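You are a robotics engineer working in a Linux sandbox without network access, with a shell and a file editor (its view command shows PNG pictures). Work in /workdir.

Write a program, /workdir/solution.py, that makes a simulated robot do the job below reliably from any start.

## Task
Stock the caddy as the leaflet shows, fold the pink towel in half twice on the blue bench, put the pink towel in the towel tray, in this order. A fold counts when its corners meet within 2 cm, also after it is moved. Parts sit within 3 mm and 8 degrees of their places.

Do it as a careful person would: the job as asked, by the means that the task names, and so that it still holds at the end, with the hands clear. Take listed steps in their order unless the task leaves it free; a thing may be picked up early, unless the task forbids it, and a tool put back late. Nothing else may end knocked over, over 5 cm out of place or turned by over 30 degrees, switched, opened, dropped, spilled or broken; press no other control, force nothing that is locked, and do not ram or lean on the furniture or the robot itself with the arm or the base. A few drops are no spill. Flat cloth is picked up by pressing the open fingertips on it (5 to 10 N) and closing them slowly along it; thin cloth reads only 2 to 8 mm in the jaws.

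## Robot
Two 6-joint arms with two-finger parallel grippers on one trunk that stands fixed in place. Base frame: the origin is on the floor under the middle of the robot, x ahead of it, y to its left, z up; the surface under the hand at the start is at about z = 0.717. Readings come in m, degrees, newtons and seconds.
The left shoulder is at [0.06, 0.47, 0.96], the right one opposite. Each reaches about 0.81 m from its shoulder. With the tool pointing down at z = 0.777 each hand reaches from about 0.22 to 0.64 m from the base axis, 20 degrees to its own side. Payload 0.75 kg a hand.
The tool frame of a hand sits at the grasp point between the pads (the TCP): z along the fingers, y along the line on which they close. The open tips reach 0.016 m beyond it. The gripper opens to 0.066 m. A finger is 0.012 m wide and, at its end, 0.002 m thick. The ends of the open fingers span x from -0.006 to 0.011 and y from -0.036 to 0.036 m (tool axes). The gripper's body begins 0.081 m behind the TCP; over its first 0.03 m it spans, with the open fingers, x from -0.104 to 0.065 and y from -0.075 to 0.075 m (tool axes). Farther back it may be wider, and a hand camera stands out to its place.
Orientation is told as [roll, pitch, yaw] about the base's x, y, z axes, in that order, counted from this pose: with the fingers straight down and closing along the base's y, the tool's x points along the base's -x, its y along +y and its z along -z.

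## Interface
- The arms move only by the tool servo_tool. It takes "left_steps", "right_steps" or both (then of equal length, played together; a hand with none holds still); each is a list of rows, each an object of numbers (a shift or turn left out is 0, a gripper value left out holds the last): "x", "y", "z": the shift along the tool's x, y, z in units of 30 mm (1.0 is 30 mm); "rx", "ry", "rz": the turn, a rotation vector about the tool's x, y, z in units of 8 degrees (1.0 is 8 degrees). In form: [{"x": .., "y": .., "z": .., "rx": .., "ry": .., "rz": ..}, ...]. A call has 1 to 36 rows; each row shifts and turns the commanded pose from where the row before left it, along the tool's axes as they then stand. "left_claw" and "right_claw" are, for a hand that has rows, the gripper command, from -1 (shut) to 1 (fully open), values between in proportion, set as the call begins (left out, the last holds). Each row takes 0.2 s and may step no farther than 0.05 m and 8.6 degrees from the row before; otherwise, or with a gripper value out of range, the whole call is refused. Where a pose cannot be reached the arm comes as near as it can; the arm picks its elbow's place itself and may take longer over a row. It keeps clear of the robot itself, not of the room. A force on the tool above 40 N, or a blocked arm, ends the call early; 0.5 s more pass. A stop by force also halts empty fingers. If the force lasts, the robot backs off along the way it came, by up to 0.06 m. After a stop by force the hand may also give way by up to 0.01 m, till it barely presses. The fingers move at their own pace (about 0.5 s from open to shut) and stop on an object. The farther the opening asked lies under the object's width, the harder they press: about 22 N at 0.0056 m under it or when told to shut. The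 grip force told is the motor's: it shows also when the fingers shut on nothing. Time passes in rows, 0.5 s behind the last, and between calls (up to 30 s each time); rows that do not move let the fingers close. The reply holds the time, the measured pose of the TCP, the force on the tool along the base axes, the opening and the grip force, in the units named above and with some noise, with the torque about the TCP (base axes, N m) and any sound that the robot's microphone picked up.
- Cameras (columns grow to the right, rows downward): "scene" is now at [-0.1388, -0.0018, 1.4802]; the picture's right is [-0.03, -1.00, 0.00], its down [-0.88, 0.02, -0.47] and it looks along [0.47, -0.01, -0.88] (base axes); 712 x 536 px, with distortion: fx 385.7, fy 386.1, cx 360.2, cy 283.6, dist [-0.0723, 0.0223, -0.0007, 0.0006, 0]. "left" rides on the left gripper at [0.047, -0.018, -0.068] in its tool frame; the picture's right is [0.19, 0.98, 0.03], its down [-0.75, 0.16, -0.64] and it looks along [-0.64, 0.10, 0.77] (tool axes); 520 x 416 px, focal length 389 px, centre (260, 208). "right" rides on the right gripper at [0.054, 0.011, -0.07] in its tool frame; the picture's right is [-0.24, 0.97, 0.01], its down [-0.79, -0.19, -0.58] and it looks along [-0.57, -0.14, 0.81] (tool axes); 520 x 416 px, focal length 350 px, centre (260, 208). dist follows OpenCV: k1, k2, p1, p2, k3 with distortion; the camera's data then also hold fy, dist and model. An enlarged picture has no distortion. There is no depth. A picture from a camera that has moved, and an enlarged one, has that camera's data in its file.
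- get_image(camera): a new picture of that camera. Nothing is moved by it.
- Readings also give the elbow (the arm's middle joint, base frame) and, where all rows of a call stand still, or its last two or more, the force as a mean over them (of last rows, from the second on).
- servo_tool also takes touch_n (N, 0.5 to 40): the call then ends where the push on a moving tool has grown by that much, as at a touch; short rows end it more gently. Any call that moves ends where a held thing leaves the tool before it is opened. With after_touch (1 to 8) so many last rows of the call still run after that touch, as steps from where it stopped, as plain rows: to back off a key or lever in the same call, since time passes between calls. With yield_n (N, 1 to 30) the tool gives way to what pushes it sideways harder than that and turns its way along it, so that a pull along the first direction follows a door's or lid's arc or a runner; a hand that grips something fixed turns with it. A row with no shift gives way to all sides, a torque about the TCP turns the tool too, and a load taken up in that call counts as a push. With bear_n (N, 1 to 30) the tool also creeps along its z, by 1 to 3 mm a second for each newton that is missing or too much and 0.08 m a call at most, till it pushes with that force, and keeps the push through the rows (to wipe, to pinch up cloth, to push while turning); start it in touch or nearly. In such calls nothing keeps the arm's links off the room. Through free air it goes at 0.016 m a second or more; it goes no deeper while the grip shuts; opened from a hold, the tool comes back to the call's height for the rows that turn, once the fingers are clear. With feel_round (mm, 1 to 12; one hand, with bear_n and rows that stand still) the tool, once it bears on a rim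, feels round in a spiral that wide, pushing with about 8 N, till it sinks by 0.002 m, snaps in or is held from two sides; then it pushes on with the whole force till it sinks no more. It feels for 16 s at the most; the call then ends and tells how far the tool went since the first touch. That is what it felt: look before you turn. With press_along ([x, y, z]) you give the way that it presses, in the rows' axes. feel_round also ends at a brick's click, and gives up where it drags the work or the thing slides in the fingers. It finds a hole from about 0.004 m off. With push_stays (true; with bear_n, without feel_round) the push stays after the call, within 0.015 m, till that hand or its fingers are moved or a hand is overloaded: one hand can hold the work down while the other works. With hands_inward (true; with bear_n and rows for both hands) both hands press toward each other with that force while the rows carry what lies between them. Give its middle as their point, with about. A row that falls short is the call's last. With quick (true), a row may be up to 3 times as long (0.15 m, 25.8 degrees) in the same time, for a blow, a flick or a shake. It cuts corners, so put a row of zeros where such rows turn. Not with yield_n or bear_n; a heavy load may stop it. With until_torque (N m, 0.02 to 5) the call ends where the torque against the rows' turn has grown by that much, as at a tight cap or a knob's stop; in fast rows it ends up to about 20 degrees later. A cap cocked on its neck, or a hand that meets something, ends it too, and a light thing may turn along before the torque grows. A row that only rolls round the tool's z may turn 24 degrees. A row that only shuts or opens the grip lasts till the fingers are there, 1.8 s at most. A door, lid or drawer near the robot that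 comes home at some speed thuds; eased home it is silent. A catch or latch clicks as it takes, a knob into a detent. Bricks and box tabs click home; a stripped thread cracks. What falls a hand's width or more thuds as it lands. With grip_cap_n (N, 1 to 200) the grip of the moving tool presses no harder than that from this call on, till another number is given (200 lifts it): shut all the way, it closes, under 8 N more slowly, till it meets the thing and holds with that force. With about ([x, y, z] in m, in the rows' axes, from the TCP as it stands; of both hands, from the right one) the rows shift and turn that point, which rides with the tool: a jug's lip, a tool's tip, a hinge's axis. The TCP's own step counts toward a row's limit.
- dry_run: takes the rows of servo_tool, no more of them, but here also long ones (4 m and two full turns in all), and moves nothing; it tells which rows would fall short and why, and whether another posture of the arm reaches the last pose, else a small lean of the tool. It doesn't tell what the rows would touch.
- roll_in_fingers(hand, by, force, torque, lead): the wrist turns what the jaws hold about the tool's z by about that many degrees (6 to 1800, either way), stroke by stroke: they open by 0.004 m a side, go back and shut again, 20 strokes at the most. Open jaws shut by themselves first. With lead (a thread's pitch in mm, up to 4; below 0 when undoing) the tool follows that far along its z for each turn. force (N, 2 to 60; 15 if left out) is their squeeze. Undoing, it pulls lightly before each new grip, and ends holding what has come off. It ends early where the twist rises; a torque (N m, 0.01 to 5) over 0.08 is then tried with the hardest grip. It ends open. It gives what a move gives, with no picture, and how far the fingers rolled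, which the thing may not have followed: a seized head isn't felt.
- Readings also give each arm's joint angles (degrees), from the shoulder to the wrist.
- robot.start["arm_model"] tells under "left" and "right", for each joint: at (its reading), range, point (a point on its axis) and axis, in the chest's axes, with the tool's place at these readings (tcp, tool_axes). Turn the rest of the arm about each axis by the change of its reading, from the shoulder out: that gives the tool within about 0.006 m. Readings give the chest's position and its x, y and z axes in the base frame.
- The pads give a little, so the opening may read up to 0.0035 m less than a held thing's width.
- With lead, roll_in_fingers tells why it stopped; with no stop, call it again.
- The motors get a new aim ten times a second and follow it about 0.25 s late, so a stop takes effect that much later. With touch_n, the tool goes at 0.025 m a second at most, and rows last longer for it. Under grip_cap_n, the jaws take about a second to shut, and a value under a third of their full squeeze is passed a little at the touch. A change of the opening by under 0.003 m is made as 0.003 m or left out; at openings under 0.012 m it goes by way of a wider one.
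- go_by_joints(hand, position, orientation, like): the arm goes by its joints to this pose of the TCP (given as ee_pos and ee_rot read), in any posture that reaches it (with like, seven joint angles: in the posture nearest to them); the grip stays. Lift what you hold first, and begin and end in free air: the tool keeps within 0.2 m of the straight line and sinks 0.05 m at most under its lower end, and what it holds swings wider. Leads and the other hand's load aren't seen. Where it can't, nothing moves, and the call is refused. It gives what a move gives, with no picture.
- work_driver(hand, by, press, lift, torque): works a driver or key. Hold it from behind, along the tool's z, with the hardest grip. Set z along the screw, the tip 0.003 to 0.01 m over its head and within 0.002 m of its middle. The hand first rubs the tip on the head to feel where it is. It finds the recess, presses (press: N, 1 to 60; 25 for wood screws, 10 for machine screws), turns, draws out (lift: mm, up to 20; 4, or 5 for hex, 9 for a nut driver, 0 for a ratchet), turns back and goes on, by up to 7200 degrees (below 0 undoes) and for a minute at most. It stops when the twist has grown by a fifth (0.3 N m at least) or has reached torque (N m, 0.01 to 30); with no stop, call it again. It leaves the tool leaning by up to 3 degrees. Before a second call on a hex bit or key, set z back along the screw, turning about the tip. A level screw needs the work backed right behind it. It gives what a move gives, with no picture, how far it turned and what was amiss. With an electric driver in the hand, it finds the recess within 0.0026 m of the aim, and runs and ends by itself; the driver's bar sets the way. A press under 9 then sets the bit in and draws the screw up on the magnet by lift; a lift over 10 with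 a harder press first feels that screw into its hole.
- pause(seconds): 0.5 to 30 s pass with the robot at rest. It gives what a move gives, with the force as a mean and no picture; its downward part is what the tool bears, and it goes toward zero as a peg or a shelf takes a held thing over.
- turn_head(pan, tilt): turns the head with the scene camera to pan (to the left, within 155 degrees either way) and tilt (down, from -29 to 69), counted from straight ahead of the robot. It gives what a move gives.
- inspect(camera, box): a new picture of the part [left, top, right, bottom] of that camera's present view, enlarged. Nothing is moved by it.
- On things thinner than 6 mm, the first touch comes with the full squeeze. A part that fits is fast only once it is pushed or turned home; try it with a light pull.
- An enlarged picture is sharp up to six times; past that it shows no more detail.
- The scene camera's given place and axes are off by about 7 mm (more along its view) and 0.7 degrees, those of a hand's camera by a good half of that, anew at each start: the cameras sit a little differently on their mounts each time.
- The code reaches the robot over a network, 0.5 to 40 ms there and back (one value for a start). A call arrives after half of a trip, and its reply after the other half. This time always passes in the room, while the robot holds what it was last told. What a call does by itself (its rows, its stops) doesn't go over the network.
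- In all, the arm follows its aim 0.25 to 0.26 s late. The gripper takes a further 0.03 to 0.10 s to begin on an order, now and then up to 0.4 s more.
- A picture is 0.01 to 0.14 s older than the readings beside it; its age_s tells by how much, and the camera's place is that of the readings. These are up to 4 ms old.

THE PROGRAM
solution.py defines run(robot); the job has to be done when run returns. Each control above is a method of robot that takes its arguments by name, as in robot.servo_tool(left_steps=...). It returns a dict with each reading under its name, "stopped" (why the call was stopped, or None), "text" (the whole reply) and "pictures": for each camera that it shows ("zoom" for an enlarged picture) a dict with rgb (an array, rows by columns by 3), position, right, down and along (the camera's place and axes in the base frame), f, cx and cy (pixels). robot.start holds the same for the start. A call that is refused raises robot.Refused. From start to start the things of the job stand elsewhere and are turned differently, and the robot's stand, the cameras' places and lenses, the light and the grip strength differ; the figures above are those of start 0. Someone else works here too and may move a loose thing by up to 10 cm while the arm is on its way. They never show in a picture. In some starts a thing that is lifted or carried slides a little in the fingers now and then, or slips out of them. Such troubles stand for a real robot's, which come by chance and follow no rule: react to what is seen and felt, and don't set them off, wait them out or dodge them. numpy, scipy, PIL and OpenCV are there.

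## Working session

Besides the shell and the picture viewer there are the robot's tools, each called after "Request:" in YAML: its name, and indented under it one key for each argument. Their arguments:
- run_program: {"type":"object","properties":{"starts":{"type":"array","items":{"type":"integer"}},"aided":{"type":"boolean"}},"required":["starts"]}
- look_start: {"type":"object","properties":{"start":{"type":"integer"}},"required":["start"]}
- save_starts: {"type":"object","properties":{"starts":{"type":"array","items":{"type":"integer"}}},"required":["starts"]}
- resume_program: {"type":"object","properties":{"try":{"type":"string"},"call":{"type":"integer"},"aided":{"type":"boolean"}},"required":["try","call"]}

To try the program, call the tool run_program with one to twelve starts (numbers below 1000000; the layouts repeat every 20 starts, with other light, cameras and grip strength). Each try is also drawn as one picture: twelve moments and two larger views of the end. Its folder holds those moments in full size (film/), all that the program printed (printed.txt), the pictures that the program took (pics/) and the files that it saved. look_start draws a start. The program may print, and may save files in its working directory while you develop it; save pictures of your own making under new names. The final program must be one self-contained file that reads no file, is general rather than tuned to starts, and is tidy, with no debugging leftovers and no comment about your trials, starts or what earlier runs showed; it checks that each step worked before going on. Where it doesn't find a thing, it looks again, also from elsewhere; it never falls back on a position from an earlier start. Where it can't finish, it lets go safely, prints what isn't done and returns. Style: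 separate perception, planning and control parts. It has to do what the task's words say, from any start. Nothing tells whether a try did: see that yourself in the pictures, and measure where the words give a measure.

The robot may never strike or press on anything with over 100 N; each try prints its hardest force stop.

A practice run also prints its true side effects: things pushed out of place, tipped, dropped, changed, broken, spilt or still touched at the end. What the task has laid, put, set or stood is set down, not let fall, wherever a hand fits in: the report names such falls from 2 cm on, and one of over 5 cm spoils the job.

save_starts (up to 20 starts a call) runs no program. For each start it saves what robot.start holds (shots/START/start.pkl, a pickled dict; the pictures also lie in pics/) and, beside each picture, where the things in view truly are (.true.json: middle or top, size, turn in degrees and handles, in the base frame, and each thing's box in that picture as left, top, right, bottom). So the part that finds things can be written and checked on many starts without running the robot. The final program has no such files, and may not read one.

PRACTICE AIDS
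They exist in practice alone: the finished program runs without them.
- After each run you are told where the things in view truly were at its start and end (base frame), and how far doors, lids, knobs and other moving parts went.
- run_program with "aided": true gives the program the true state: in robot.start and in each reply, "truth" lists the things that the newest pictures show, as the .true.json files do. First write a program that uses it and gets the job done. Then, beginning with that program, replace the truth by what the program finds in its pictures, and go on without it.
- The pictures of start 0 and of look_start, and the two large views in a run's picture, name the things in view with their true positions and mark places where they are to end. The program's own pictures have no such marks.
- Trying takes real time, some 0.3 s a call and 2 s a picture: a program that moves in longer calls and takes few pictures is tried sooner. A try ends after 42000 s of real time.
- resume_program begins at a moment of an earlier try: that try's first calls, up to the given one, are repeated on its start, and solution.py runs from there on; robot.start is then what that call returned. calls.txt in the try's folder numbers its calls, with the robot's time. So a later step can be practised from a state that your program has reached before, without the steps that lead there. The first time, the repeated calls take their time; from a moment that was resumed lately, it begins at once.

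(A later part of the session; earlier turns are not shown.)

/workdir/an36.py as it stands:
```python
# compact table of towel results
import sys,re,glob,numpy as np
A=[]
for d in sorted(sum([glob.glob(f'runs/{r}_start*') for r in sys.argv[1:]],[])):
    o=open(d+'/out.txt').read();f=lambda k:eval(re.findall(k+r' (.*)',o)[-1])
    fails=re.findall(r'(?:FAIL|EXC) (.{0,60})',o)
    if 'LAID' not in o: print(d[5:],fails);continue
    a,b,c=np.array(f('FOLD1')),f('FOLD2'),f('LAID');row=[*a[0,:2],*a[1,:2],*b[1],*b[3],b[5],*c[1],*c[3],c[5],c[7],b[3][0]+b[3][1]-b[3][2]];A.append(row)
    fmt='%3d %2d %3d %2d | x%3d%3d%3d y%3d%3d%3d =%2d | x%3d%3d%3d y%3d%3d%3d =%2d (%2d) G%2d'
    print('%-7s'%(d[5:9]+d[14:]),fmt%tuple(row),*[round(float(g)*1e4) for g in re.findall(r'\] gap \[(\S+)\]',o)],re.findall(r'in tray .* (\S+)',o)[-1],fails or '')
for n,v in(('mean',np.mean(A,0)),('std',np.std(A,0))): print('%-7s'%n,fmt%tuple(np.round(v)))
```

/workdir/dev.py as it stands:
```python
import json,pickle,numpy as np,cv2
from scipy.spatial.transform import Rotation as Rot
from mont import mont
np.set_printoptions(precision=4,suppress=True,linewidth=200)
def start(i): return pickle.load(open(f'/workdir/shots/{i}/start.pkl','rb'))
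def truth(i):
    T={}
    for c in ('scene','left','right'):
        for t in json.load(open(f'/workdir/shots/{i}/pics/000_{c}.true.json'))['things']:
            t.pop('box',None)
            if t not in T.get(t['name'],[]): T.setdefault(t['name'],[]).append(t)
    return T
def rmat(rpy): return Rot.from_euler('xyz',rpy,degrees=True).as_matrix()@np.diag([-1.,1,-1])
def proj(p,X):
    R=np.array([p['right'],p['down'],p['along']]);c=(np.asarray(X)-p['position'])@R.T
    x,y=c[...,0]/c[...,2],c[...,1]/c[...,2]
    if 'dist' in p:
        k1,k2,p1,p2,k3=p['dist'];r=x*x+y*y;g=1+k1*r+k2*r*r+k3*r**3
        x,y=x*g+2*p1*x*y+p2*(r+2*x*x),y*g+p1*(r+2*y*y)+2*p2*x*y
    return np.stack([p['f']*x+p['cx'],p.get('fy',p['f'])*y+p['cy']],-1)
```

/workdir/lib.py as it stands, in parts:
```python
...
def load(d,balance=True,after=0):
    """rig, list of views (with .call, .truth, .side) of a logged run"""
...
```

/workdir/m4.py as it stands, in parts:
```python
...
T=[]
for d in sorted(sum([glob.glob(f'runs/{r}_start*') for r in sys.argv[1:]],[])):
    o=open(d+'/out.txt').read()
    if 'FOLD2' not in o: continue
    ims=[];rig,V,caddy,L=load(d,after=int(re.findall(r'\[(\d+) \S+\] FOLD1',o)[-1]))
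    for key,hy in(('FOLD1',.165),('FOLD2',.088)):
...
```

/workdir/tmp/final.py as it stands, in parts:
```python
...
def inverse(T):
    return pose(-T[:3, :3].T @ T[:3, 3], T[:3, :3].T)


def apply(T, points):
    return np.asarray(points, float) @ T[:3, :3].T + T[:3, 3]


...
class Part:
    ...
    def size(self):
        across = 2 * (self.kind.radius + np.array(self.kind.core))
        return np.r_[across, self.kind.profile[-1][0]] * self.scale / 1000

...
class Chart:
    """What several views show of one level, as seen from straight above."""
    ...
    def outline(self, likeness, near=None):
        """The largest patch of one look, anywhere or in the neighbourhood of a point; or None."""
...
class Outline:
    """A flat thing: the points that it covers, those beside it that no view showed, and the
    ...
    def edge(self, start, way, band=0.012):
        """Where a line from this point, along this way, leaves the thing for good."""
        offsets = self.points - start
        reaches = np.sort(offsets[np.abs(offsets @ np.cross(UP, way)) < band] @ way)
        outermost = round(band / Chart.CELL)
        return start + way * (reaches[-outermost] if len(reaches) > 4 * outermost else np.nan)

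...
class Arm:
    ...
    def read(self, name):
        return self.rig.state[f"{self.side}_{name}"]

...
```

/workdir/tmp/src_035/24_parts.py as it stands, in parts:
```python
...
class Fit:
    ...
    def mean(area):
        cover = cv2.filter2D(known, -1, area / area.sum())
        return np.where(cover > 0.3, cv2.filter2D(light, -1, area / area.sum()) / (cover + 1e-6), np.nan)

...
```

View /tmp/m.png

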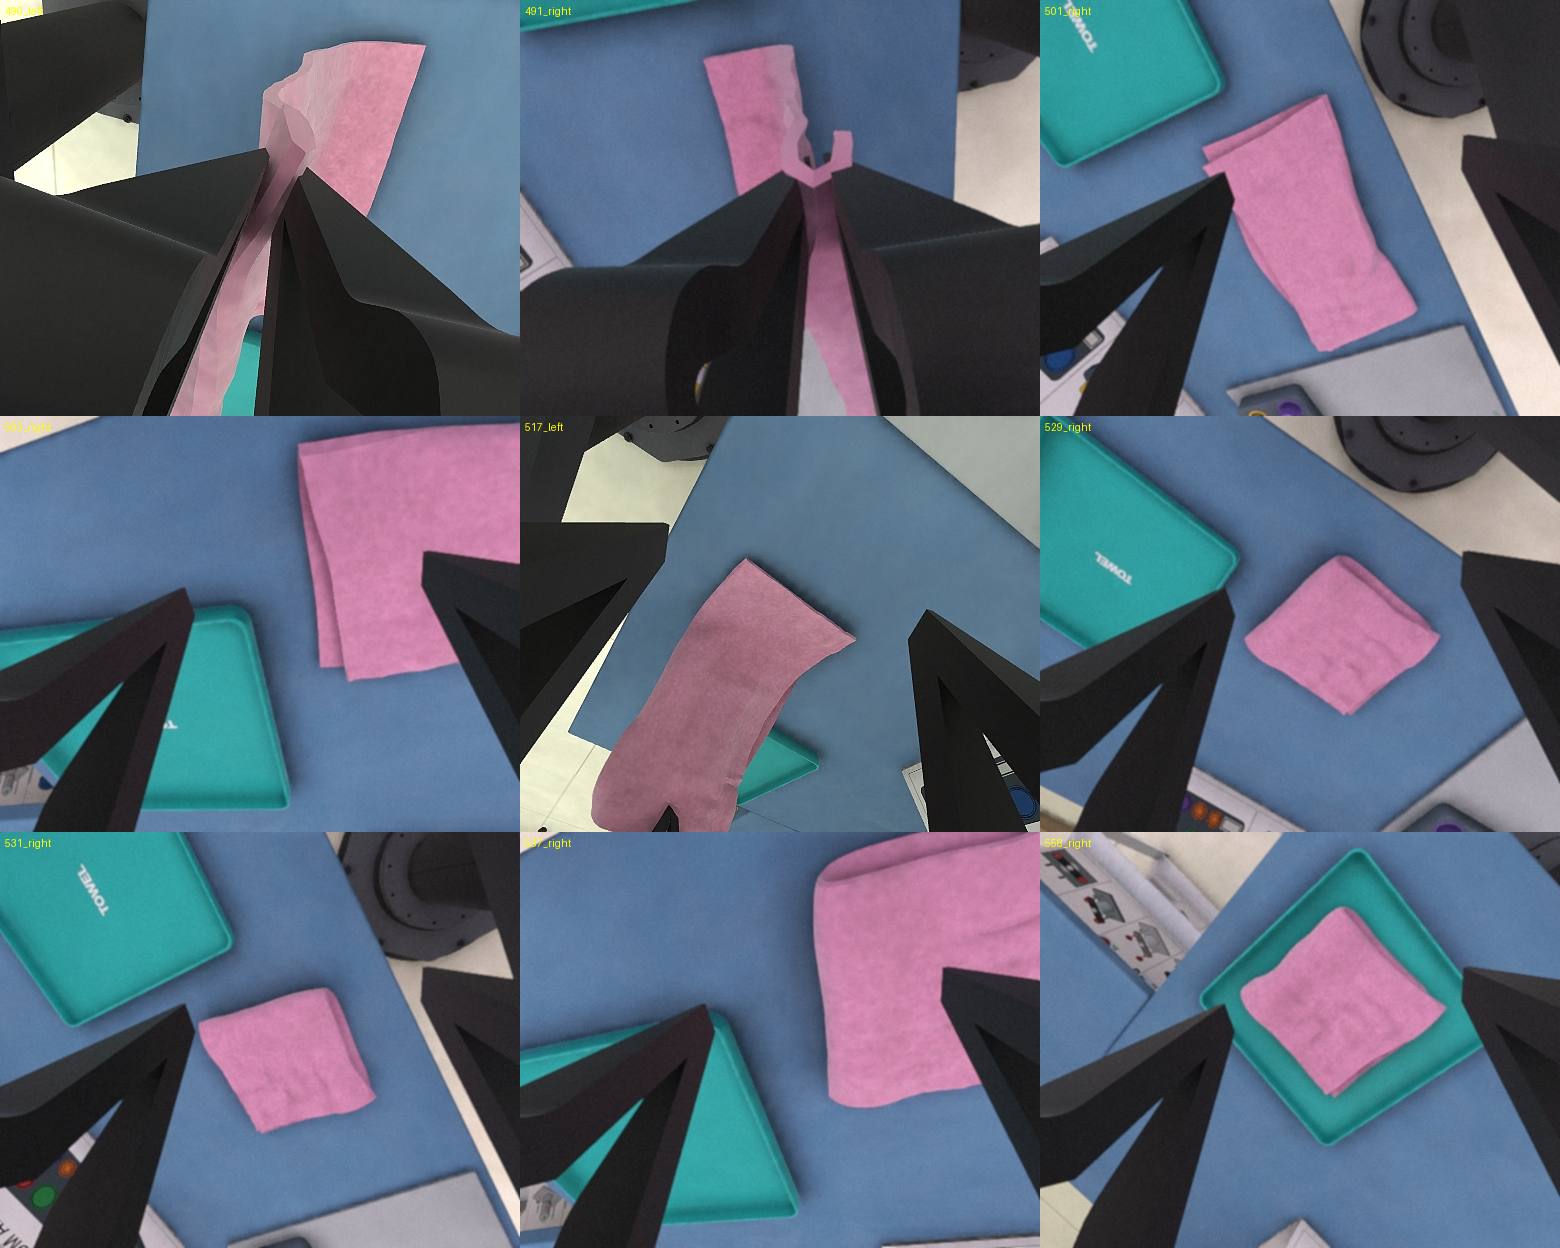

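```bash
cd /workdir; for f in ex1[3-9].py ex20.py exf1.py exf2.py exc.py; do echo "== $f $(wc -l < $f)"; head -3 $f | cut -c1-200; done
```

```text
== ex13.py 7
def run(robot):
    rig=resumed(robot);arm=rig.right;bench=float(KEEP['bench']);F=Folding(rig,bench,[]);F.cloth,F.tray=CLOTH0,TRAY0
    p=at_height(apply(arm.where(),TIP),bench)-.013*CLOTH0.left
== ex14.py 13
def run(robot):
    rig=resumed(robot);arm=rig.right;bench=float(KEEP['bench']);F=Folding(rig,bench,[])
    F.look_at(arm,np.array([.353,-.094,.735]),.3,0,-22,0)
== ex15.py 3
def run(robot):
    rig=resumed(robot);bench=float(KEEP['bench']);F=Folding(rig,bench,[]);F.cloth,F.tray=CLOTH0,TRAY0;F.measure=F.find_tray=lambda:0
    F.run()
== ex16.py 26
def run(robot):
    rig=Rig(robot)
    rig.right.move(parking_pose(rig.right.body))
== ex17.py 8
class S2(Stocking):
    def open_holes(self):
        steps = ([hole for hole in HOLES if KINDS[hole[0]] in step and hole not in self.filled and any(p.kind.colour==hole[0] for p in self.loose)] for step in LEAFLET_STEPS)
== ex18.py 6
def run(robot):
    resumed(robot)
    for a,k in S['calls']:
== ex19.py 21
def run(robot):
    rig=resumed(robot)
    for a in(rig.left,rig.right): a.command=np.array(S[a.side][2])
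== ex20.py 25

def smooth(F,inset=.062,side=.025,force=4.,height=.017,roll=.07,film=False,lead=1.3):
    arm,cloth=F.right,F.cloth
== exf1.py 16
def fold1(robot,rig,bench,film=False):
    L,R=rig.left,rig.right;A=((L,3,0,1),(R,2,1,-1))
    c=tc();c[:,2]=bench+.004;m=c.mean(0);X=unit(c[2]+c[3]-c[0]-c[1]);Y=np.cross(UP,X);yaw0=bearing(X)
== exf2.py 27
def gap4(X=None):
    c=tc();d=c[[0,1,2]]-c[3]
    if X is not None: d=d@np.array([X,np.cross(UP,X),UP]).T
== exc.py 18
def tip_pose(p,yaw,lean=0):
    R=hand_rotation(yaw,lean);return pose(p-R@TIP,R)
def both(rig,stops,speed=.08,rest=1,opening=None,push=0,learn=True):
```

```bash
cd /workdir && python3 an36.py 074; cat devhook.py | cut -c1-220; cat mkres4.py; cat ex12.py
```

```text
074_1005   5  4   7 21 | x  4 -2 -7 y  4 16  6 =16 | x 17 14 11 y-16 -4-17 =23 (26) G14 63 89 -40 
074_1012   2 11   2 14 | x  2 -1 -3 y  9 10 -3 =13 | x  4  4  5 y  4  8 -2 =10 (18) G22 68 90 -22 
074_1027  -1  7   3 10 | x  1  4 -1 y  5  9 -5 =15 | x  2  7  6 y  0  4 -9 =14 (20) G19 73 92 -26 
074_1030  -3  7   8 18 | x -2 -4 -8 y  7 11  2 =11 | x  0 -1 -1 y -3  4-12 =16 (22) G16 63 70 -8 
074_41   -1 10   6 13 | x  0  1 -8 y  8  9 -2 =14 | x  3  6 -1 y  3  3 -8 =13 (19) G19 127 90 -17 
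074_46    0 10   2 18 | x  1 -1  0 y 10 11  1 =11 | x  2  2  3 y  5  5 -3 = 8 (18) G20 72 95 -26 
074_60   -2 18   7 16 | x  0 -2 -1 y 17 23 15 =23 | x  5  9 10 y  9 13  7 =16 (21) G25 61 97 -7 
074_64   -5  6   9 18 | x -3 -6-17 y  6  4 -3 =17 | x -1 -2 -8 y  0 -1 -7 =11 (21) G13 76 100 -26 
074_71   -1  8   0 14 | x  1  8  7 y  8 11  1 =13 | x  0  8 15 y  3  7 -6 =18 (26) G18 65 89 -28 
074_77   -1 10   2 15 | x  1  4  5 y 10 15  4 =16 | x  2  6 12 y  5  9 -6 =16 (23) G21 68 92 -23 
074_86   -1 13   0 18 | x  0 -3 -2 y 10 11  0 =12 | x  3  1  5 y  8  9 -4 =14 (18) G21 62 88 -31 
074_87   -6 12   1 19 | x -6 -7-11 y 12  7  8 =14 | x -3 -3 -7 y  7  5  5 = 8 (20) G11 65 84 -29 
mean     -1 10   4 16 | x  0 -1 -4 y  9 11  2 =15 | x  3  4  4 y  2  5 -5 =14 (21) G18
std       3  4   3  3 | x  2  4  6 y  3  5  5 = 3 | x  5  5  7 y  6  4  6 = 4 ( 3) G 4

# ---- development hooks (not part of the final program)
import pickle, time, traceback
np.set_printoptions(precision=4, suppress=True, linewidth=220, formatter={"float": lambda x: "%.3f" % x if abs(x) < 1 and _FINE[0] else "%.1f" % x})
_FINE = [False]
_OUT = []
_SPY = []
def note(*a):
    s = _SPY[0] if _SPY else None
    _OUT.append((f"[{len(s.calls)} {s.t:.0f}s] " if s else "") + " ".join("%.4g" % x if isinstance(x, (float, np.floating)) else str(x) for x in a).replace("\n", " "))
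class Spy:
    def __init__(self, robot):
        self.r = robot; self.start = robot.start; self.Refused = robot.Refused; self.calls = []; self.t = 0; self.truth = robot.start.get("truth")
    def __getattr__(self, name):
        def call(**k):
            r = getattr(self.r, name)(**k)
            self.calls.append((name, k, r)); self.t = r.get("t", self.t); self.truth = r.get("truth") or self.truth
            if r.get("stopped") or "out of reach" in r["text"] or "sound" in r["text"]:
                note("!!", r.get("stopped"), {a: r[a] for a in r if "reach" in a or "sound" in a})
            return r
        return call
def true(name):
    return [t for t in (_SPY[0].truth or []) if t["name"] == name] if _SPY else []
_run = run
def run(robot):
    spy = Spy(robot); _SPY[:] = [spy]; del _OUT[:]; t0 = time.time(); c0 = time.process_time()
    try:
        _run(spy)
    except Exception:
        note("EXC", traceback.format_exc().splitlines()[-1], [(f.name, f.line[:40]) for f in traceback.extract_tb(__import__("sys").exc_info()[2])[:1:-1]]); print(traceback.format_exc()[-60:])
    note("wall", time.time() - t0, "cpu", time.process_time() - c0)
    open("out.txt", "w").write("\n".join(_OUT) + "\n")
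    pickle.dump(dict(start=spy.start, calls=spy.calls, keep=KEEP), open("log.pkl", "wb"))
KEEP = {}
def tc():
    t=true('pink towel')
    if t: KEEP['tc']=np.array(t[0]['own_corners'])+KEEP.get('off',0)
    return KEEP.get('tc',np.zeros((4,3))).copy()
def mm(x): return np.round(np.nan_to_num(np.asarray(x))*1e3).astype(int).tolist()
def gap4(X):
    c=tc();d=(c[[0,1,2]]-c[3])@np.array([X,np.cross(UP,X),UP]).T
    return 'x',mm(d[:,0]),'y',mm(d[:,1]),'xy',mm(max(np.linalg.norm((a-b)[:2]) for a in c for b in c)),'3d',mm(max(np.linalg.norm(a-b) for a in c for b in c))
# states for resuming towel runs at a note: python3 mkres4.py KEY 068_1027 ...  -> tmp/res4.py (huge), defines resumed(robot)
import sys,re,lib;from lib import *
lib.note=lambda *a:0
T={}
for s in sys.argv[2:]:
    d=f'runs/{s[:4]}start{s[4:]}';L=pickle.load(open(d+'/log.pkl','rb'));K=L['keep'];o=open(d+'/out.txt').read()
    n=int(re.findall(r'\[(\d+) \d+s\] '+sys.argv[1],o)[-1]);r=L['calls'][n-1][2]
    st={k:v for k,v in L['start'].items() if k not in('text','truth')};st['pictures']={c:{k:v for k,v in p.items() if k!='rgb'} for c,p in st['pictures'].items()}
    mid=eval(re.findall(r'survey \d+ (\[.*?\])',o[o.rindex(sys.argv[1]):])[0])
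    T[tuple(r['right_ee_pos'])]=dict(name=s,start=st,middle=np.array(mid)/1e3,**{k:K[k] for k in('left','right','left_balance','right_balance','bench','off')})
    print(s,'resume at',n)
open('tmp/res4.py','w').write(f'''
array=np.array
STATES={T!r}
def resumed(robot):
    now=robot.start;S=STATES[min(STATES,key=lambda k:np.linalg.norm(np.array(k)-now['right_ee_pos']))]
    robot.start=S['start'];rig=Rig(robot);rig.state=now
    KEEP.update({{k:v for k,v in S.items() if k!='start'}})
    for a in(rig.left,rig.right): a.command=a.reading();a.body.errors=S[a.side];a.balance=S[a.side+'_balance']
    F=Folding(rig,S['bench'],[]);F.cloth=type('C',(),dict(middle=S['middle']))
    return F
''')
def run(robot):
    rig=Rig(robot)
    rig.right.move(parking_pose(rig.right.body))
    S=Stocking(rig.left);S.measure()
    F=Folding(rig,S.caddy.board_height-BOARD_THICKNESS,S.parts());F.measure()
    KEEP['off']=at_height((F.cloth.corners-tc()).mean(0),0);F.measure=lambda:0
    F.run()
```

```bash
cd /workdir && cat lib.py; cat src/26_towel.py; cat an48.py | cut -c1-260; du -sh runs; df -h . | tail -1; ls runs | cut -c1-3 | uniq -c | tail -18 | tr '\n' ' '
```

```text
import glob
def note(*a): print(*a)
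def true(n): return []
KEEP={};_SPY=[]
for _f in sorted(glob.glob('/workdir/src/*.py')): exec(compile(open(_f).read(),_f,'exec'))
from dev import start,truth,rmat,mont,pickle,json
class FakeRobot:
    def __init__(s,st): s.start=st
def bgr(v): return np.clip(v.rgb,0,255).astype(np.uint8)[:,:,::-1].copy()
def load(d,balance=True,after=0):
    """rig, list of views (with .call, .truth, .side) of a logged run"""
    L=pickle.load(open(d+'/log.pkl','rb'));rig=Rig(FakeRobot(L['start']));K=L['keep'];V=[]
    for a in(rig.left,rig.right):
        if a.side in K: a.body.errors=K[a.side]
        if balance and a.side+'_balance' in K: a.balance=K[a.side+'_balance']
    for i,(name,k,r) in enumerate(L['calls']):
        if 'left_ee_pos' in r: rig.state=r
        if name in('get_image','inspect') and k['camera']!='scene' and i>=after:
            v=getattr(rig,k['camera']).view_of(list(r['pictures'].values())[0]);v.call=i+1;v.truth=r.get('truth');v.side=k['camera'];V.append(v)
    return rig,V,(Caddy(*K['caddy']) if 'caddy' in K else None),L
def truth_map(caddy,tr):
    """transform from true base frame to the arm's calibrated frame, by the caddy"""
    t=[t for t in tr if t['name']=='hygiene caddy'][0]
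    yaw=bearing(caddy.frame[:3,0]);ty=yaw+wrap(np.radians(t['turn'] if 'turn' in t else t['yaw'])-yaw,np.pi/2)
    F=pose([t['centre'][0],t['centre'][1],t['centre'][2]+t['size'][2]/2],turn(UP*ty))
    return caddy.frame@inverse(F)
def replay(L,side='left'):
    """(call number, call, reply, commanded joints, read joints) for each servo call"""
    rig=Rig(FakeRobot(L['start']));arm=getattr(rig,side);C=arm.reading();out=[]
    for i,(name,k,r) in enumerate(L['calls']):
        if name!='servo_tool' or side+'_steps' not in k: continue
        for w in k[side+'_steps']: C=C@twist(np.r_[np.array([w[a] for a in 'xyz'])*.03,np.radians([w['r'+a]*8 for a in 'xyz'])])
        rig.state=r;q=arm.joints();out.append((i+1,k,r,arm.body.chain.solve(C,q),q))
        if r['stopped'] or 'out of reach' in r['text']: C=arm.reading()
    return out
def show_fit(part,v,others=(),size=400,span=.001,margin=.25):
    px=v.project(part.hull());c=(px.max(0)+px.min(0))/2;w=(px.max(0)-px.min(0)).max()*(1+margin);k=size/w
    A=np.array([[k,0,size/2-k*c[0]],[0,k,size/2-k*c[1]]]);im=cv2.warpAffine(bgr(v),A,(size,size),flags=cv2.INTER_CUBIC)
    f=lambda p:tuple(np.round(A@[*p,1]).astype(int).tolist())
    for p in v.project(apply(part.frame,expected_edges(part,v)[0])): cv2.circle(im,f(p),1,(255,255,0),-1)
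    for p in trace_part(part,v,others,span)[1]: cv2.circle(im,f(p),1,(255,0,255),-1)
    return im
# ======================================================================
# Perception: the towel and the tray
# ======================================================================

def pinkness(view):
    """From zero to one: how much each pixel looks like the towel; glare makes it paler."""
    hsv = view.hsv
    least = np.where(view.glare[..., 0], 0.05, 0.12)
    return (hue_match(hsv, 325, 48) * np.clip((hsv[..., 1] - least) / 0.08, 0, 1)
            * (hsv[..., 2] > 0.25) * ~view.glare[..., 1]).astype(np.float32)


def tealness(view):
    hsv = view.hsv
    return hue_match(hsv, 180, 17) * np.clip((hsv[..., 1] - 0.4) / 0.1, 0, 1) * (hsv[..., 2] > 0.15)


def largest_patch(mask):
    labels, count = ndimage.label(mask)
    return labels == 1 + np.argmax(np.bincount(labels.ravel())[1:]) if count else mask


class Chart:
    """What several views show of one level, as seen from straight above."""
    CELL = 0.0015

    def __init__(self, views, height):
        self.views = views
        self.grid = plane_grid(pose([0.47, -0.05, height]), 0.36, 0.6, self.CELL)
        self.pixels = [view.project(self.grid) for view in views]
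        self.weights = []
        for view, pixels in zip(views, self.pixels):
            rays = view.camera[:3, 3] - self.grid
            self.weights.append(sample(view.clear, pixels) * rays[..., 2] ** 2 / (rays ** 2).sum(-1) ** 2)

    def outline(self, likeness, near=None):
        """The largest patch of one look, anywhere or in the neighbourhood of a point; or None."""
        alike = sum(weight * sample(likeness(view), pixels)
                    for view, pixels, weight in zip(self.views, self.pixels, self.weights))
        known = sum(self.weights) > 0
        if near is not None:
            known &= np.linalg.norm(self.grid - near, axis=-1) < 0.06
        mask = ndimage.binary_opening(known & (alike > 0.5 * sum(self.weights)))
        patch = ndimage.binary_fill_holes(largest_patch(mask))
        if patch.sum() < 150:
            return None
        return Outline(self.grid[patch],
                       self.grid[ndimage.binary_dilation(patch, iterations=3) & ~known & ~patch])


# The ways out of a rectangle to its corners: near left, near right, far right, far left.
DIAGONALS = np.array([[-1.0, 1, 0], [-1, -1, 0], [1, -1, 0], [1, 1, 0]])


class Outline:
    """A flat thing: the points that it covers, those beside it that no view showed, and the
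    least rectangle round it, whose x points more or less ahead."""

    def __init__(self, points, unseen):
        self.points, self.unseen = points, unseen
        angle = np.radians(cv2.minAreaRect(np.float32(points[:, :2]))[2])
        self.yaw = wrap(angle, np.pi / 2)
        rotation = turn(UP * self.yaw)
        local = points @ rotation
        self.middle = rotation @ (local.max(0) + local.min(0)) / 2
        self.frame = pose(self.middle, rotation)
        self.ahead, self.left = rotation.T[:2]
        self.size = np.ptp(local, axis=0)[:2]
        self.fullness = len(points) * Chart.CELL ** 2 / self.size.prod()
        self.outward = unit(DIAGONALS @ rotation.T)
        self.corners = points[np.argmax(points @ self.outward.T, 0)]

    def edge(self, start, way, band=0.012):
        """Where a line from this point, along this way, leaves the thing for good."""
        offsets = self.points - start
        reaches = np.sort(offsets[np.abs(offsets @ np.cross(UP, way)) < band] @ way)
        outermost = round(band / Chart.CELL)
        return start + way * (reaches[-outermost] if len(reaches) > 4 * outermost else np.nan)

    def shows(self, point):
        """Whether the outline is seen at this point, rather than cut off by a view's end."""
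        return np.isfinite(point).all() and np.sum(np.linalg.norm(self.unseen - point, axis=1) < 0.008) < 12

    def distance_to(self, points):
        """How far points are beside the rectangle; negative inside it."""
        beyond = np.abs(apply(inverse(self.frame), points)[..., :2]) - self.size / 2
        return np.linalg.norm(np.maximum(beyond, 0), axis=-1) + np.minimum(beyond.max(-1), 0)


def bench_colour(view):
    """The bench's blue beside the towel, by which one camera's colours are matched to the other's."""
    towel = largest_patch(pinkness(view) > 0.5)
    distance = ndimage.distance_transform_edt(~towel)
    bench = ((abs(distance - 25) < 15) & (hue_match(view.hsv, 215, 22) > 0.4)
             & (view.hsv[..., 1] > 0.2) & (view.hsv[..., 1] < 0.58) & (view.hsv[..., 2] > 0.3))
    return np.median(view.rgb[bench], 0) if bench.sum() > 300 else None


def corner_pixel(view, expected, outward):
    """Where a view shows this corner of the flat towel, or None."""
    pink = pinkness(view)
    contours = cv2.findContours(np.uint8(pink > 0.5), cv2.RETR_EXTERNAL, cv2.CHAIN_APPROX_NONE)[0]
    pixels = np.vstack([np.zeros((0, 2))] + [c[:, 0] for c in contours if cv2.contourArea(c) > 1200])
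    offsets = view.on_level(pixels, expected[2]) - expected
    near = np.linalg.norm(offsets, axis=1) < 0.12
    if not near.any():
        return None
    pixel = pixels[near][np.argmax(offsets[near] @ outward)]
    around = view.project(view.on_level(pixel, expected[2]) + 0.012 * circle(48)[None])
    brightness = sample(view.hsv[..., 2], around)
    if (sample(view.clear, around).min() < 0.99 or np.percentile(brightness, 10) < 0.27 * brightness.max()
            or not 0.19 < sample(pink, around).mean() < 0.35):
        return None
    redness = cv2.GaussianBlur(np.maximum(view.rgb[..., 0] - view.rgb[..., 1], -25), (0, 0), 0.7)
    return cv2.cornerSubPix(redness, np.float32([[pixel]]), (7, 7), (1, 1),
                            (cv2.TERM_CRITERIA_COUNT, 10, 0))[0, 0].astype(float)


def corner_sightings(views, cloth):
    return [(view, [number], pixel, 0.7) for view in views for number in range(4)
            if (pixel := corner_pixel(view, cloth.corners[number], cloth.outward[number])) is not None]


def calibrate_on_towel(body, views, other_views, cloth):
    """Calibrates an arm on the towel's corners, which the other, calibrated arm has seen too.

    That also tells the one thing that the other arm could not find alone: its first joint's offset.
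    False if the corners were not seen well enough."""
    other = other_views[0].body
    axis = pose(other.chain.points[0])
    sightings, theirs = corner_sightings(views, cloth), corner_sightings(other_views, cloth)
    note("sightings", len(sightings), len(theirs))
    if len(sightings) < 6 or len(theirs) < 3:
        return False

    def swing(z):
        return axis @ pose(np.zeros(3), turn(other.chain.axes[0] * z[0])) @ inverse(axis)

    def corners(z):
        return cloth.corners + z[1:].reshape(4, 3)

    def their_misses(z):
        return np.ravel([(view.project(corners(z)[which]) - pixel) / (2 * noise)
                         for view, which, pixel, noise in theirs])

    z, miss = calibrate(body, views, sightings, lambda z: apply(swing(z), corners(z)),
                        [JOINT_SPREAD[0]] + [0.01, 0.01, 0.002] * 4, their_misses)
    note("corners", miss, z[1:] * 1e3, np.abs(their_misses(z)).max())
    if miss > 2.5:
        body.errors = np.zeros(12)
        return False
    other.errors[0] += z[0]
    return True


import pickle,numpy as np,itertools
D=pickle.load(open('tmp/D.pkl','rb'));g=lambda k:np.array([d[k] for d in D])
rel=g('post')[:,3]-g('pre')[:,3]
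top=g('post')[:,1:3].mean(1)-g('tipe')-(g('post')[:,3]-g('hang')[:,3])
F=dict(dbl=1.*(g('gap')>8),gap=g('gap'),lean=g('lean'),force=g('force'),margin=g('margin'),near=g('near'),edge=g('edge'),edgef=g('edgef'),width=g('size')[:,0],length=g('size')[:,1],yaw=g('yaw'),
 farx=g('hang')[:,0,0]-g('tiph')[:,0],fary=g('hang')[:,0,1]-g('tiph')[:,1],tipcx=g('tipc')[:,0],tipcy=g('tipc')[:,1],tipez=g('tipe')[:,2],
 tipex=g('tipe')[:,0],tipey=g('tipe')[:,1],
 Tstartx=g('start')[:,1:3,0].mean(1),Tstarty=g('start')[:,1:3,1].mean(1),Tlead=g('start')[:,1,1]-g('start')[:,2,1],
 Thangx=g('hang')[:,1:3,0].mean(1)-g('tiph')[:,0],Thangy=g('hang')[:,1:3,1].mean(1)-g('tiph')[:,1],Thangz=g('hang')[:,1:3,2].mean(1)-g('tiph')[:,2],
 Tprex=g('pre')[:,1:3,0].mean(1)-g('tipe')[:,0],Tprey=g('pre')[:,1:3,1].mean(1)-g('tipe')[:,1])
T=dict(x=top[:,0],y=top[:,1],d=g('post')[:,1,1]-g('post')[:,2,1])
print('far err',g('farerr').mean(0).round(1),g('farerr').std(0).round(1))
print({k:(round(v.mean(),1),round(v.std(),1)) for k,v in T.items()})
for k,v in F.items(): print('%-8s %6.1f %4.1f '%(k,v.mean(),v.std()),*['%5.2f (%5.2f)'%(np.corrcoef(v,t)[0,1],np.polyfit(v,t,1)[0]) for t in T.values()])
for n,t in T.items():
    R=[]
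    for m in(1,2,3):
        for ks in itertools.combinations([k for k in F if k[0]!='T'],m):
            X=np.c_[np.ones(len(t)),np.array([F[k]-F[k].mean() for k in ks]).T];Hm=X@np.linalg.pinv(X);r=(t-Hm@t)/(1-np.diag(Hm));R.append((round(r.std(),2),m,ks,(np.linalg.pinv(X)@t).round(2)))
    for m in(1,2,3): print(n,*min((r for r in R if r[1]==m),key=lambda r:r[0]))
13G	runs
/dev/vda        252G   15G   67G  19% /
      1 058       1 059       1 060       1 061       1 062       1 063       1 064      12 065      10 066      12 067      12 068       1 069       1 070       1 071       1 072       1 073      12 074      10 075 
```

```bash
cd /workdir && cat src/40_control.py; python3 an36.py 072 073
```

```text
# ======================================================================
# Control
# ======================================================================

# Friction: a joint trails its command by its play, which grows with each metre that the arm
# is stretched out; so does the shoulder's droop.
PLAY = np.radians([0.25, 0.2, 0.4, 0.15, 0.15, 0.15])
PLAY_PER_METRE = np.radians([0.0, 1.0, 0.0, 0.0, 0.0, 0.0])
DROOP_PER_METRE = np.radians([0.0, -1.2, 0.0, 0.0, 0.0, 0.0])
# The share of a joint's miss that is added to its later commands.
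LEARNING = np.array([0.6, 0.7, 0.7, 0.4, 0.4, 0.4])
# Newton metres that a joint gives for each radian by which its command leads it.
STIFFNESS = np.array([43.0, 265.0, 227.0, 10.0, 37.0, 10.0])
MOST_ROWS = 36


class Arm:
    """One arm. Poses given to it and by it are true ones, as far as it is calibrated."""

    def __init__(self, rig, side):
        self.rig, self.side = rig, side
        start = rig.robot.start
        chest = pose(start["chest position"],
                     Rotation.from_matrix(np.array(start["chest axes"]).T).as_matrix())
        self.body = Body(Chain(start["arm_model"][side], chest),
                         inverse(self.reading()) @ told_camera(start["pictures"][side]))
        self.command = self.reading()
        self.bias = np.zeros(6)
        self.balance = np.ones(3)

    def read(self, name):
        return self.rig.state[f"{self.side}_{name}"]

    def reading(self):
        rotation = Rotation.from_euler("xyz", self.read("ee_rot"), degrees=True).as_matrix()
        return pose(self.read("ee_pos"), rotation @ FINGERS_DOWN)

    def joints(self):
        chain = self.body.chain
        return chain.solve(self.reading(), np.radians(self.read("joint angles"))[chain.used])

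    def where(self):
        return self.body.tool(self.joints())

    def opening(self):
        return self.read("finger_gap")

    def view_of(self, picture):
        return View(picture, self.body, self.joints(), self.opening(), self.balance)

    def look(self):
        return self.view_of(self.rig.robot.get_image(camera=self.side)["pictures"][self.side])

    def friction(self, T):
        """Each joint's play with the hand at this pose, and the middle of that play."""
        stretch = flat_distance(T[:3, 3], self.body.chain.shoulder)
        return PLAY + PLAY_PER_METRE * stretch, self.bias + DROOP_PER_METRE * stretch

    def give(self, joints):
        """How far the joints' commands lead them for each newton with which the tips push down."""
        tool, J = self.body.chain.forward(joints + self.body.errors[:6], jacobian=True)
        return J.T @ np.r_[-UP, np.cross(tool[:3, :3] @ TIP, -UP)] / STIFFNESS

    def commands_for(self, path, push=0.0):
        """Commanded poses that take the hand along a path, leading each joint by its play and
        by what it takes to push down with so many newtons."""
        q = self.joints()
        lead = self.body.chain.solve(self.command, q) - q - self.friction(self.command)[1]
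        commands = []
        for T in path:
            before, q = q, self.body.joints_for(T, q)
            play, middle = self.friction(T)
            lead = np.clip(np.clip(lead, -play, play) + 5 * (q - before), -play, play)
            commands.append(self.body.chain.forward(q + middle + lead + push * self.give(q)))
        return commands

    def harder(self, newtons):
        """The command with which the tips push down by so many newtons more."""
        q = self.joints()
        return self.body.chain.forward(self.body.chain.solve(self.command, q) + newtons * self.give(q))

    def learn(self, target):
        q = self.joints()
        miss = np.clip(self.body.joints_for(target, q) - q, -0.012, 0.012)
        self.bias = self.bias + LEARNING * miss

    def move(self, *stops, **options):
        """Goes through the stops in straight lines; False if the move was cut short."""
        return self.rig.move({self: stops}, **options)

    def grip(self, opening, rest=2, **options):
        return self.rig.grip([self], opening, rest, **options)

    def miss(self, target, point):
        """How far a point of the tool is beside its target, and how far above it."""
        error = apply(self.where(), point) - apply(target, point)
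        return float(np.hypot(*error[:2])), float(error[2])

    def press(self, target, point):
        """Goes gently down to a target that may be blocked; how far above it the hand stays."""
        self.move(target, speed=0.03, free=False)
        short = self.miss(target, point)[1]
        self.learn(shifted(target, UP * short))
        return short

    def lower(self, target, heights):
        """Comes down over a target in stages, each of which corrects the one before."""
        return all(self.move(shifted(target, UP * height), speed=0.03 + 1.5 * (height - heights[-1]))
                   for height in heights)


def rows_for(A, B, speed):
    swing = 4 * np.linalg.norm(rotvec(A[:3, :3].T @ between(A, B, 0.25)[:3, :3]))
    return max(np.linalg.norm(B[:3, 3] - A[:3, 3]) / (0.2 * speed), swing / np.radians(6.5), 1)


def trace_paths(ways, speed):
    """For each list of stops the poses, one for each row, along straight lines through them."""
    legs = [list(zip(stops, stops[1:])) for stops in ways]
    counts = np.ceil(np.max([[rows_for(A, B, speed) for A, B in way] for way in legs], 0)).astype(int)
    return [[between(A, B, (k + 1) / rows) for (A, B), rows in zip(way, counts) for k in range(rows)]
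            for way in legs]


def row_between(A, B):
    step = inverse(A) @ B
    values = np.r_[step[:3, 3] / 0.03, np.degrees(rotvec(step[:3, :3])) / 8]
    return dict(zip(("x", "y", "z", "rx", "ry", "rz"), map(float, values)))


def rows_needed(A, B):
    step = inverse(A) @ B
    return int(max(np.linalg.norm(step[:3, 3]) / 0.048,
                   np.linalg.norm(rotvec(step[:3, :3])) / np.radians(8.3))) + 1


class Rig:
    """The robot with both arms and its newest readings."""

    def __init__(self, robot):
        self.robot, self.state = robot, robot.start
        self.left, self.right = Arm(self, "left"), Arm(self, "right")

    def move(self, stops, speed=0.17, rest=1, opening=None, pushes=None, free=True, **options):
        """Takes each arm through its stops, all in the same time; False if that was cut short."""
        arms = list(stops)
        paths = trace_paths([[arm.where(), *stops[arm]] for arm in arms], speed)
        whole = self.play({arm: arm.commands_for(path + path[-1:] * rest, pushes[arm] if pushes else 0.0)
                           for arm, path in zip(arms, paths)}, opening, **options)
        if whole and free and not pushes:
            for arm in arms:
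                arm.learn(stops[arm][-1])
        return whole

    def grip(self, arms, opening, rest=2, **options):
        return self.play({arm: [arm.command] * rest for arm in arms}, opening, **options)

    def play(self, commands, opening, **options):
        """Plays equally long lists of commanded poses; False if that was cut short."""
        arms = list(commands)
        steps, last = [], [arm.command for arm in arms]
        for poses in zip(*commands.values()):
            count = max(rows_needed(A, B) for A, B in zip(last, poses))
            steps += [[between(A, B, (k + 1) / count) for A, B in zip(last, poses)]
                      for k in range(count)]
            last = poses
        return all(self._call(arms, steps[first:first + MOST_ROWS], opening, options)
                   for first in range(0, len(steps), MOST_ROWS))

    def _call(self, arms, steps, opening, options):
        call = dict(options)
        for arm, poses in zip(arms, zip(*steps)):
            call[f"{arm.side}_steps"] = [row_between(A, B)
                                         for A, B in zip((arm.command, *poses), poses)]
            if opening is not None:
                call[f"{arm.side}_claw"] = float(2 * np.clip(opening / FULL_OPENING, 0, 1) - 1)
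        try:
            self.state = self.robot.servo_tool(**call)
        except self.robot.Refused as refusal:
            raise Failure(f"a move was refused: {refusal}") from refusal
        whole = not self.state["stopped"] and "out of reach" not in self.state["text"]
        for arm, last in zip(arms, steps[-1]):
            arm.command = last
            if not whole:
                arm.command, arm.bias = arm.reading(), np.zeros(6)
        return whole


072_start1012 []
073_start1024 []
numpy/_core/fromnumeric.py:3860: RuntimeWarning: Mean of empty slice.
  return _methods._mean(a, axis=axis, dtype=dtype,
numpy/_core/_methods.py:144: RuntimeWarning: invalid value encountered in scalar divide
  ret = ret.dtype.type(ret / rcount)
numpy/_core/_methods.py:222: RuntimeWarning: Degrees of freedom <= 0 for slice
  ret = _var(a, axis=axis, dtype=dtype, out=out, ddof=ddof,
numpy/_core/_methods.py:180: RuntimeWarning: invalid value encountered in divide
  arrmean = um.true_divide(arrmean, div, out=arrmean,
numpy/_core/_methods.py:214: RuntimeWarning: invalid value encountered in scalar divide
  ret = ret.dtype.type(ret / rcount)
Traceback (most recent call last):
  File "/workdir/an36.py", line 11, in <module>
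    for n,v in(('mean',np.mean(A,0)),('std',np.std(A,0))): print('%-7s'%n,fmt%tuple(np.round(v)))
                                                                          ^^^
NameError: name 'fmt' is not defined
```

```bash
cd /workdir && cat > an51.py <<'E'
# strip outline features after fold 1 against the true corner offsets -> tmp/strip.pkl
import sys,re,glob,lib;from lib import *
lib.note=lambda *a:0
import os
R=pickle.load(open('tmp/strip.pkl','rb')) if os.path.exists('tmp/strip.pkl') else {}
for d in sorted(sum([glob.glob(f'runs/{r}_start*') for r in sys.argv[1:]],[])):
    if d in R or not os.path.exists(d+'/out.txt'): continue
    o=open(d+'/out.txt').read()
    if 'FOLD1' not in o or 'FOLD2' not in o: continue
    n=int(re.findall(r'\[(\d+) \S+\] FOLD1',o)[-1]);rig,V,caddy,L=load(d,after=n)
    m=int(re.findall(r'\[(\d+) \S+\] survey',o[o.rindex('FOLD1'):])[0]);b=L['keep']['bench']
    vs=[v for v in V if v.call<=m];out=Chart(vs,b+.006).outline(pinkness)
    tr=[t for v in vs for t in v.truth or [] if t['name']=='pink towel']
    if not tr: continue
    R[d]=dict(points=out.points,frame=out.frame,size=out.size,true=np.array(tr[-1]['own_corners'])+L['keep'].get('off',0))
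pickle.dump(R,open('tmp/strip.pkl','wb'));print(len(R))
E
time python3 an51.py 065 066 067 068 074; grep -c . runs/074_start60/out.txt; cut -c1-200 runs/074_start60/out.txt | tail -32
```

```text
57
67
[26 39s]   cand standing floss dispenser [(328, 352, 0), (328, 352, 0), (328, 352, 0), (328, 352, 0), (91, 306, 0)]
[26 39s] BOARD 0 9 []
[34 64s] survey 4 [471, 20, 720] [317, 313] 1.157 0.932
[61 110s] sightings 10 6
[61 110s] corners 0.5104 [-1.0 2.0 3.5 -3.5 0.0 1.7 0.1 -0.8 1.2 1.1 0.4 2.2] 1.031
[67 121s] survey 3 [435, -289, 736] [218, 220] 8.881 0.988
[69 126s] corner [0, -5, -3] [-1, -4, -3]
[70 126s] corner [-1, 0, -3] [-1, -3, -4]
[74 132s] press [(7.1, [0, 1, -1]), (6.1, [-2, -1, -3])]
[78 139s] closed [(8.0, [-2, 0, -1]), (7.4, [-2, -2, -3])]
[79 141s] gap [0.0041, 0.0038]
[83 146s] far 7 None [2, 2, -3]
[83 146s] far 3 0.004915 [-2, -1, -3]
[88 158s] FOLD1 [[-2, 18, 5], [7, 16, 12]]
[95 170s] survey 3 [388, 37, 723] [159, 326] -1.212 0.9077
[97 173s] edge 1 [-60, 0, -3]
[101 179s] press [(12.4, [-3, -3, -3])]
[105 184s] closed [(12.8, [1, 10, -2])]
[106 186s] gap [0.0061]
[110 194s] end [-1, 16] [0, 0] [87, 126, 3]
[118 207s] FOLD2 ('x', [0, -2, -1], 'y', [17, 23, 15], 'xy', 23, '3d', 25)
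[123 216s] survey 2 [401, -23, 729] [158, 170] -3.9 0.8977
[129 226s] survey 3 [434, -290, 736] [220, 220] 8.686 0.9848
[131 229s] edge 0 [-62, -150, -20]
[135 235s] press [(8.2, [-2, -3, -2])]
[138 238s] !! stopped in row 2 (right hand): the held thing left the tool; the commanded pose is now the measured one {}
[139 239s] closed [(13.8, [4, 19, 0])]
[140 241s] gap [0.0097]
[147 255s] LAID ('x', [5, 9, 10], 'y', [9, 13, 7], 'xy', 16, '3d', 21)
[151 261s] survey 2 [441, -285, 733] [160, 154] -5.254 0.9199
[151 261s] in tray [8, 4, -3] -7
[151 261s] wall 536 cpu 22.63
real	0m14.724s
user	0m12.853s
sys	0m2.167s
```

```bash
cd /workdir && cat > an52.py <<'E'
import lib;from lib import *
import itertools
R=pickle.load(open('tmp/strip.pkl','rb'));F={};T={}
def add(D,**k):
    for a,v in k.items(): D.setdefault(a,[]).append(v*1e3)
for d,r in R.items():
    o=Outline(r['points'],np.zeros((0,3)));t=apply(inverse(o.frame),r['true']);c=apply(inverse(o.frame),o.corners)
    e=lambda x,s:(o.edge(o.middle+x*o.ahead,s*o.left,.008)-o.middle)@o.left
    add(T,lead0=t[0,1]-t[3,1],lead1=t[1,1]-t[2,1],x0=t[0,0]-t[3,0],x1=t[1,0]-t[2,0],low=t[3,1]-t[2,1],up=t[0,1]-t[1,1],span=t[0,1]-t[2,1])
    add(F,size=o.size[1],width=o.size[0],far=c[3,1]-c[2,1],near=c[0,1]-c[1,1],far5=e(.055,1)-e(.055,-1),near5=e(-.055,1)-e(-.055,-1),lslope=e(.055,1)-e(-.055,1),rslope=e(.055,-1)-e(-.055,-1),lw=c[3,0]-c[0,0],rw=c[2,0]-c[1,0],lsl=c[3,1]-c[0,1],cre=c[0,0]-c[1,0])
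F={k:np.array(v) for k,v in F.items()};T={k:np.array(v) for k,v in T.items()}
for n,t in T.items():
    Rr=[]
    for m in(1,2,3):
        for ks in itertools.combinations(F,m):
            X=np.c_[np.ones(len(t)),np.array([F[k]-F[k].mean() for k in ks]).T];Hm=X@np.linalg.pinv(X);r=(t-Hm@t)/(1-np.diag(Hm));Rr.append((round(r.std(),2),m,ks,(np.linalg.pinv(X)@t).round(2)))
    print(n,'mean %.1f std %.1f'%(t.mean(),t.std()))
    for m in(1,2,3): print('   ',*min((r for r in Rr if r[1]==m),key=lambda r:r[0]))
for i,d in enumerate(R):
    if '074' in d: print(d,*['%s %.0f'%(k,T[k][i]) for k in('lead0','lead1','low','up','span')],*['%s %.0f'%(k,F[k][i]) for k in('far','far5','near5','lslope')])
E
python3 an52.py
```

```text
lead0 mean 6.2 std 5.6
    2.75 1 ('far5',) [6.23 0.85]
    2.35 2 ('size', 'rslope') [ 6.23  0.65 -1.51]
    2.14 3 ('size', 'rslope', 'cre') [ 6.23  0.72 -1.47 -0.37]
lead1 mean 17.1 std 3.0
    2.94 1 ('size',) [17.13 -0.2 ]
    2.81 2 ('near', 'lsl') [17.13 -0.34 -0.29]
    2.61 3 ('near', 'near5', 'lsl') [17.13 -1.    0.78 -0.41]
x0 mean -3.0 std 3.7
    3.24 1 ('near5',) [-3.02 -0.42]
    2.95 2 ('near5', 'lw') [-3.02 -0.34  0.52]
    2.76 3 ('lslope', 'lw', 'lsl') [-3.02  0.77  0.72 -0.56]
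x1 mean -1.1 std 3.9
    3.31 1 ('rslope',) [-1.08 -1.09]
    2.9 2 ('width', 'rslope') [-1.08 -0.94 -1.47]
    2.66 3 ('far', 'far5', 'rw') [-1.08 -0.51  0.81 -0.62]
low mean 299.2 std 1.3
    1.26 1 ('near',) [299.17   0.09]
    1.17 2 ('near', 'lsl') [299.17   0.18   0.11]
    1.11 3 ('far', 'near', 'rw') [299.17   0.08   0.09   0.17]
up mean 288.3 std 7.5
    4.82 1 ('far5',) [288.27   1.  ]
    4.46 2 ('size', 'rslope') [288.27   0.97  -1.34]
    4.05 3 ('near', 'rslope', 'lsl') [288.27   0.99  -1.49   1.07]
span mean 305.4 std 5.8
    2.81 1 ('far5',) [305.39   0.89]
    2.4 2 ('size', 'rslope') [305.39   0.76  -1.37]
    2.17 3 ('size', 'rslope', 'cre') [305.39   0.84  -1.33  -0.4 ]
runs/074_start1005 lead0 4 lead1 21 low 297 up 280 span 301 far 301 far5 308 near5 299 lslope 11
runs/074_start1012 lead0 11 lead1 14 low 299 up 296 span 310 far 314 far5 317 near5 300 lslope 16
runs/074_start1027 lead0 7 lead1 10 low 300 up 297 span 307 far 315 far5 315 near5 306 lslope 11
runs/074_start1030 lead0 7 lead1 18 low 297 up 286 span 304 far 307 far5 310 near5 302 lslope 10
runs/074_start41 lead0 10 lead1 14 low 300 up 296 span 310 far 303 far5 313 near5 300 lslope 15
runs/074_start46 lead0 10 lead1 18 low 300 up 292 span 310 far 311 far5 313 near5 303 lslope 13
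runs/074_start60 lead0 18 lead1 16 low 297 up 299 span 315 far 321 far5 324 near5 308 lslope 16
runs/074_start64 lead0 6 lead1 19 low 298 up 286 span 304 far 309 far5 310 near5 304 lslope 8
runs/074_start71 lead0 8 lead1 14 low 299 up 293 span 307 far 312 far5 311 near5 306 lslope 6
runs/074_start77 lead0 10 lead1 15 low 300 up 294 span 309 far 319 far5 319 near5 309 lslope 13
runs/074_start86 lead0 13 lead1 18 low 302 up 297 span 315 far 316 far5 316 near5 303 lslope 15
runs/074_start87 lead0 12 lead1 19 low 297 up 290 span 309 far 312 far5 315 near5 308 lslope 10
```

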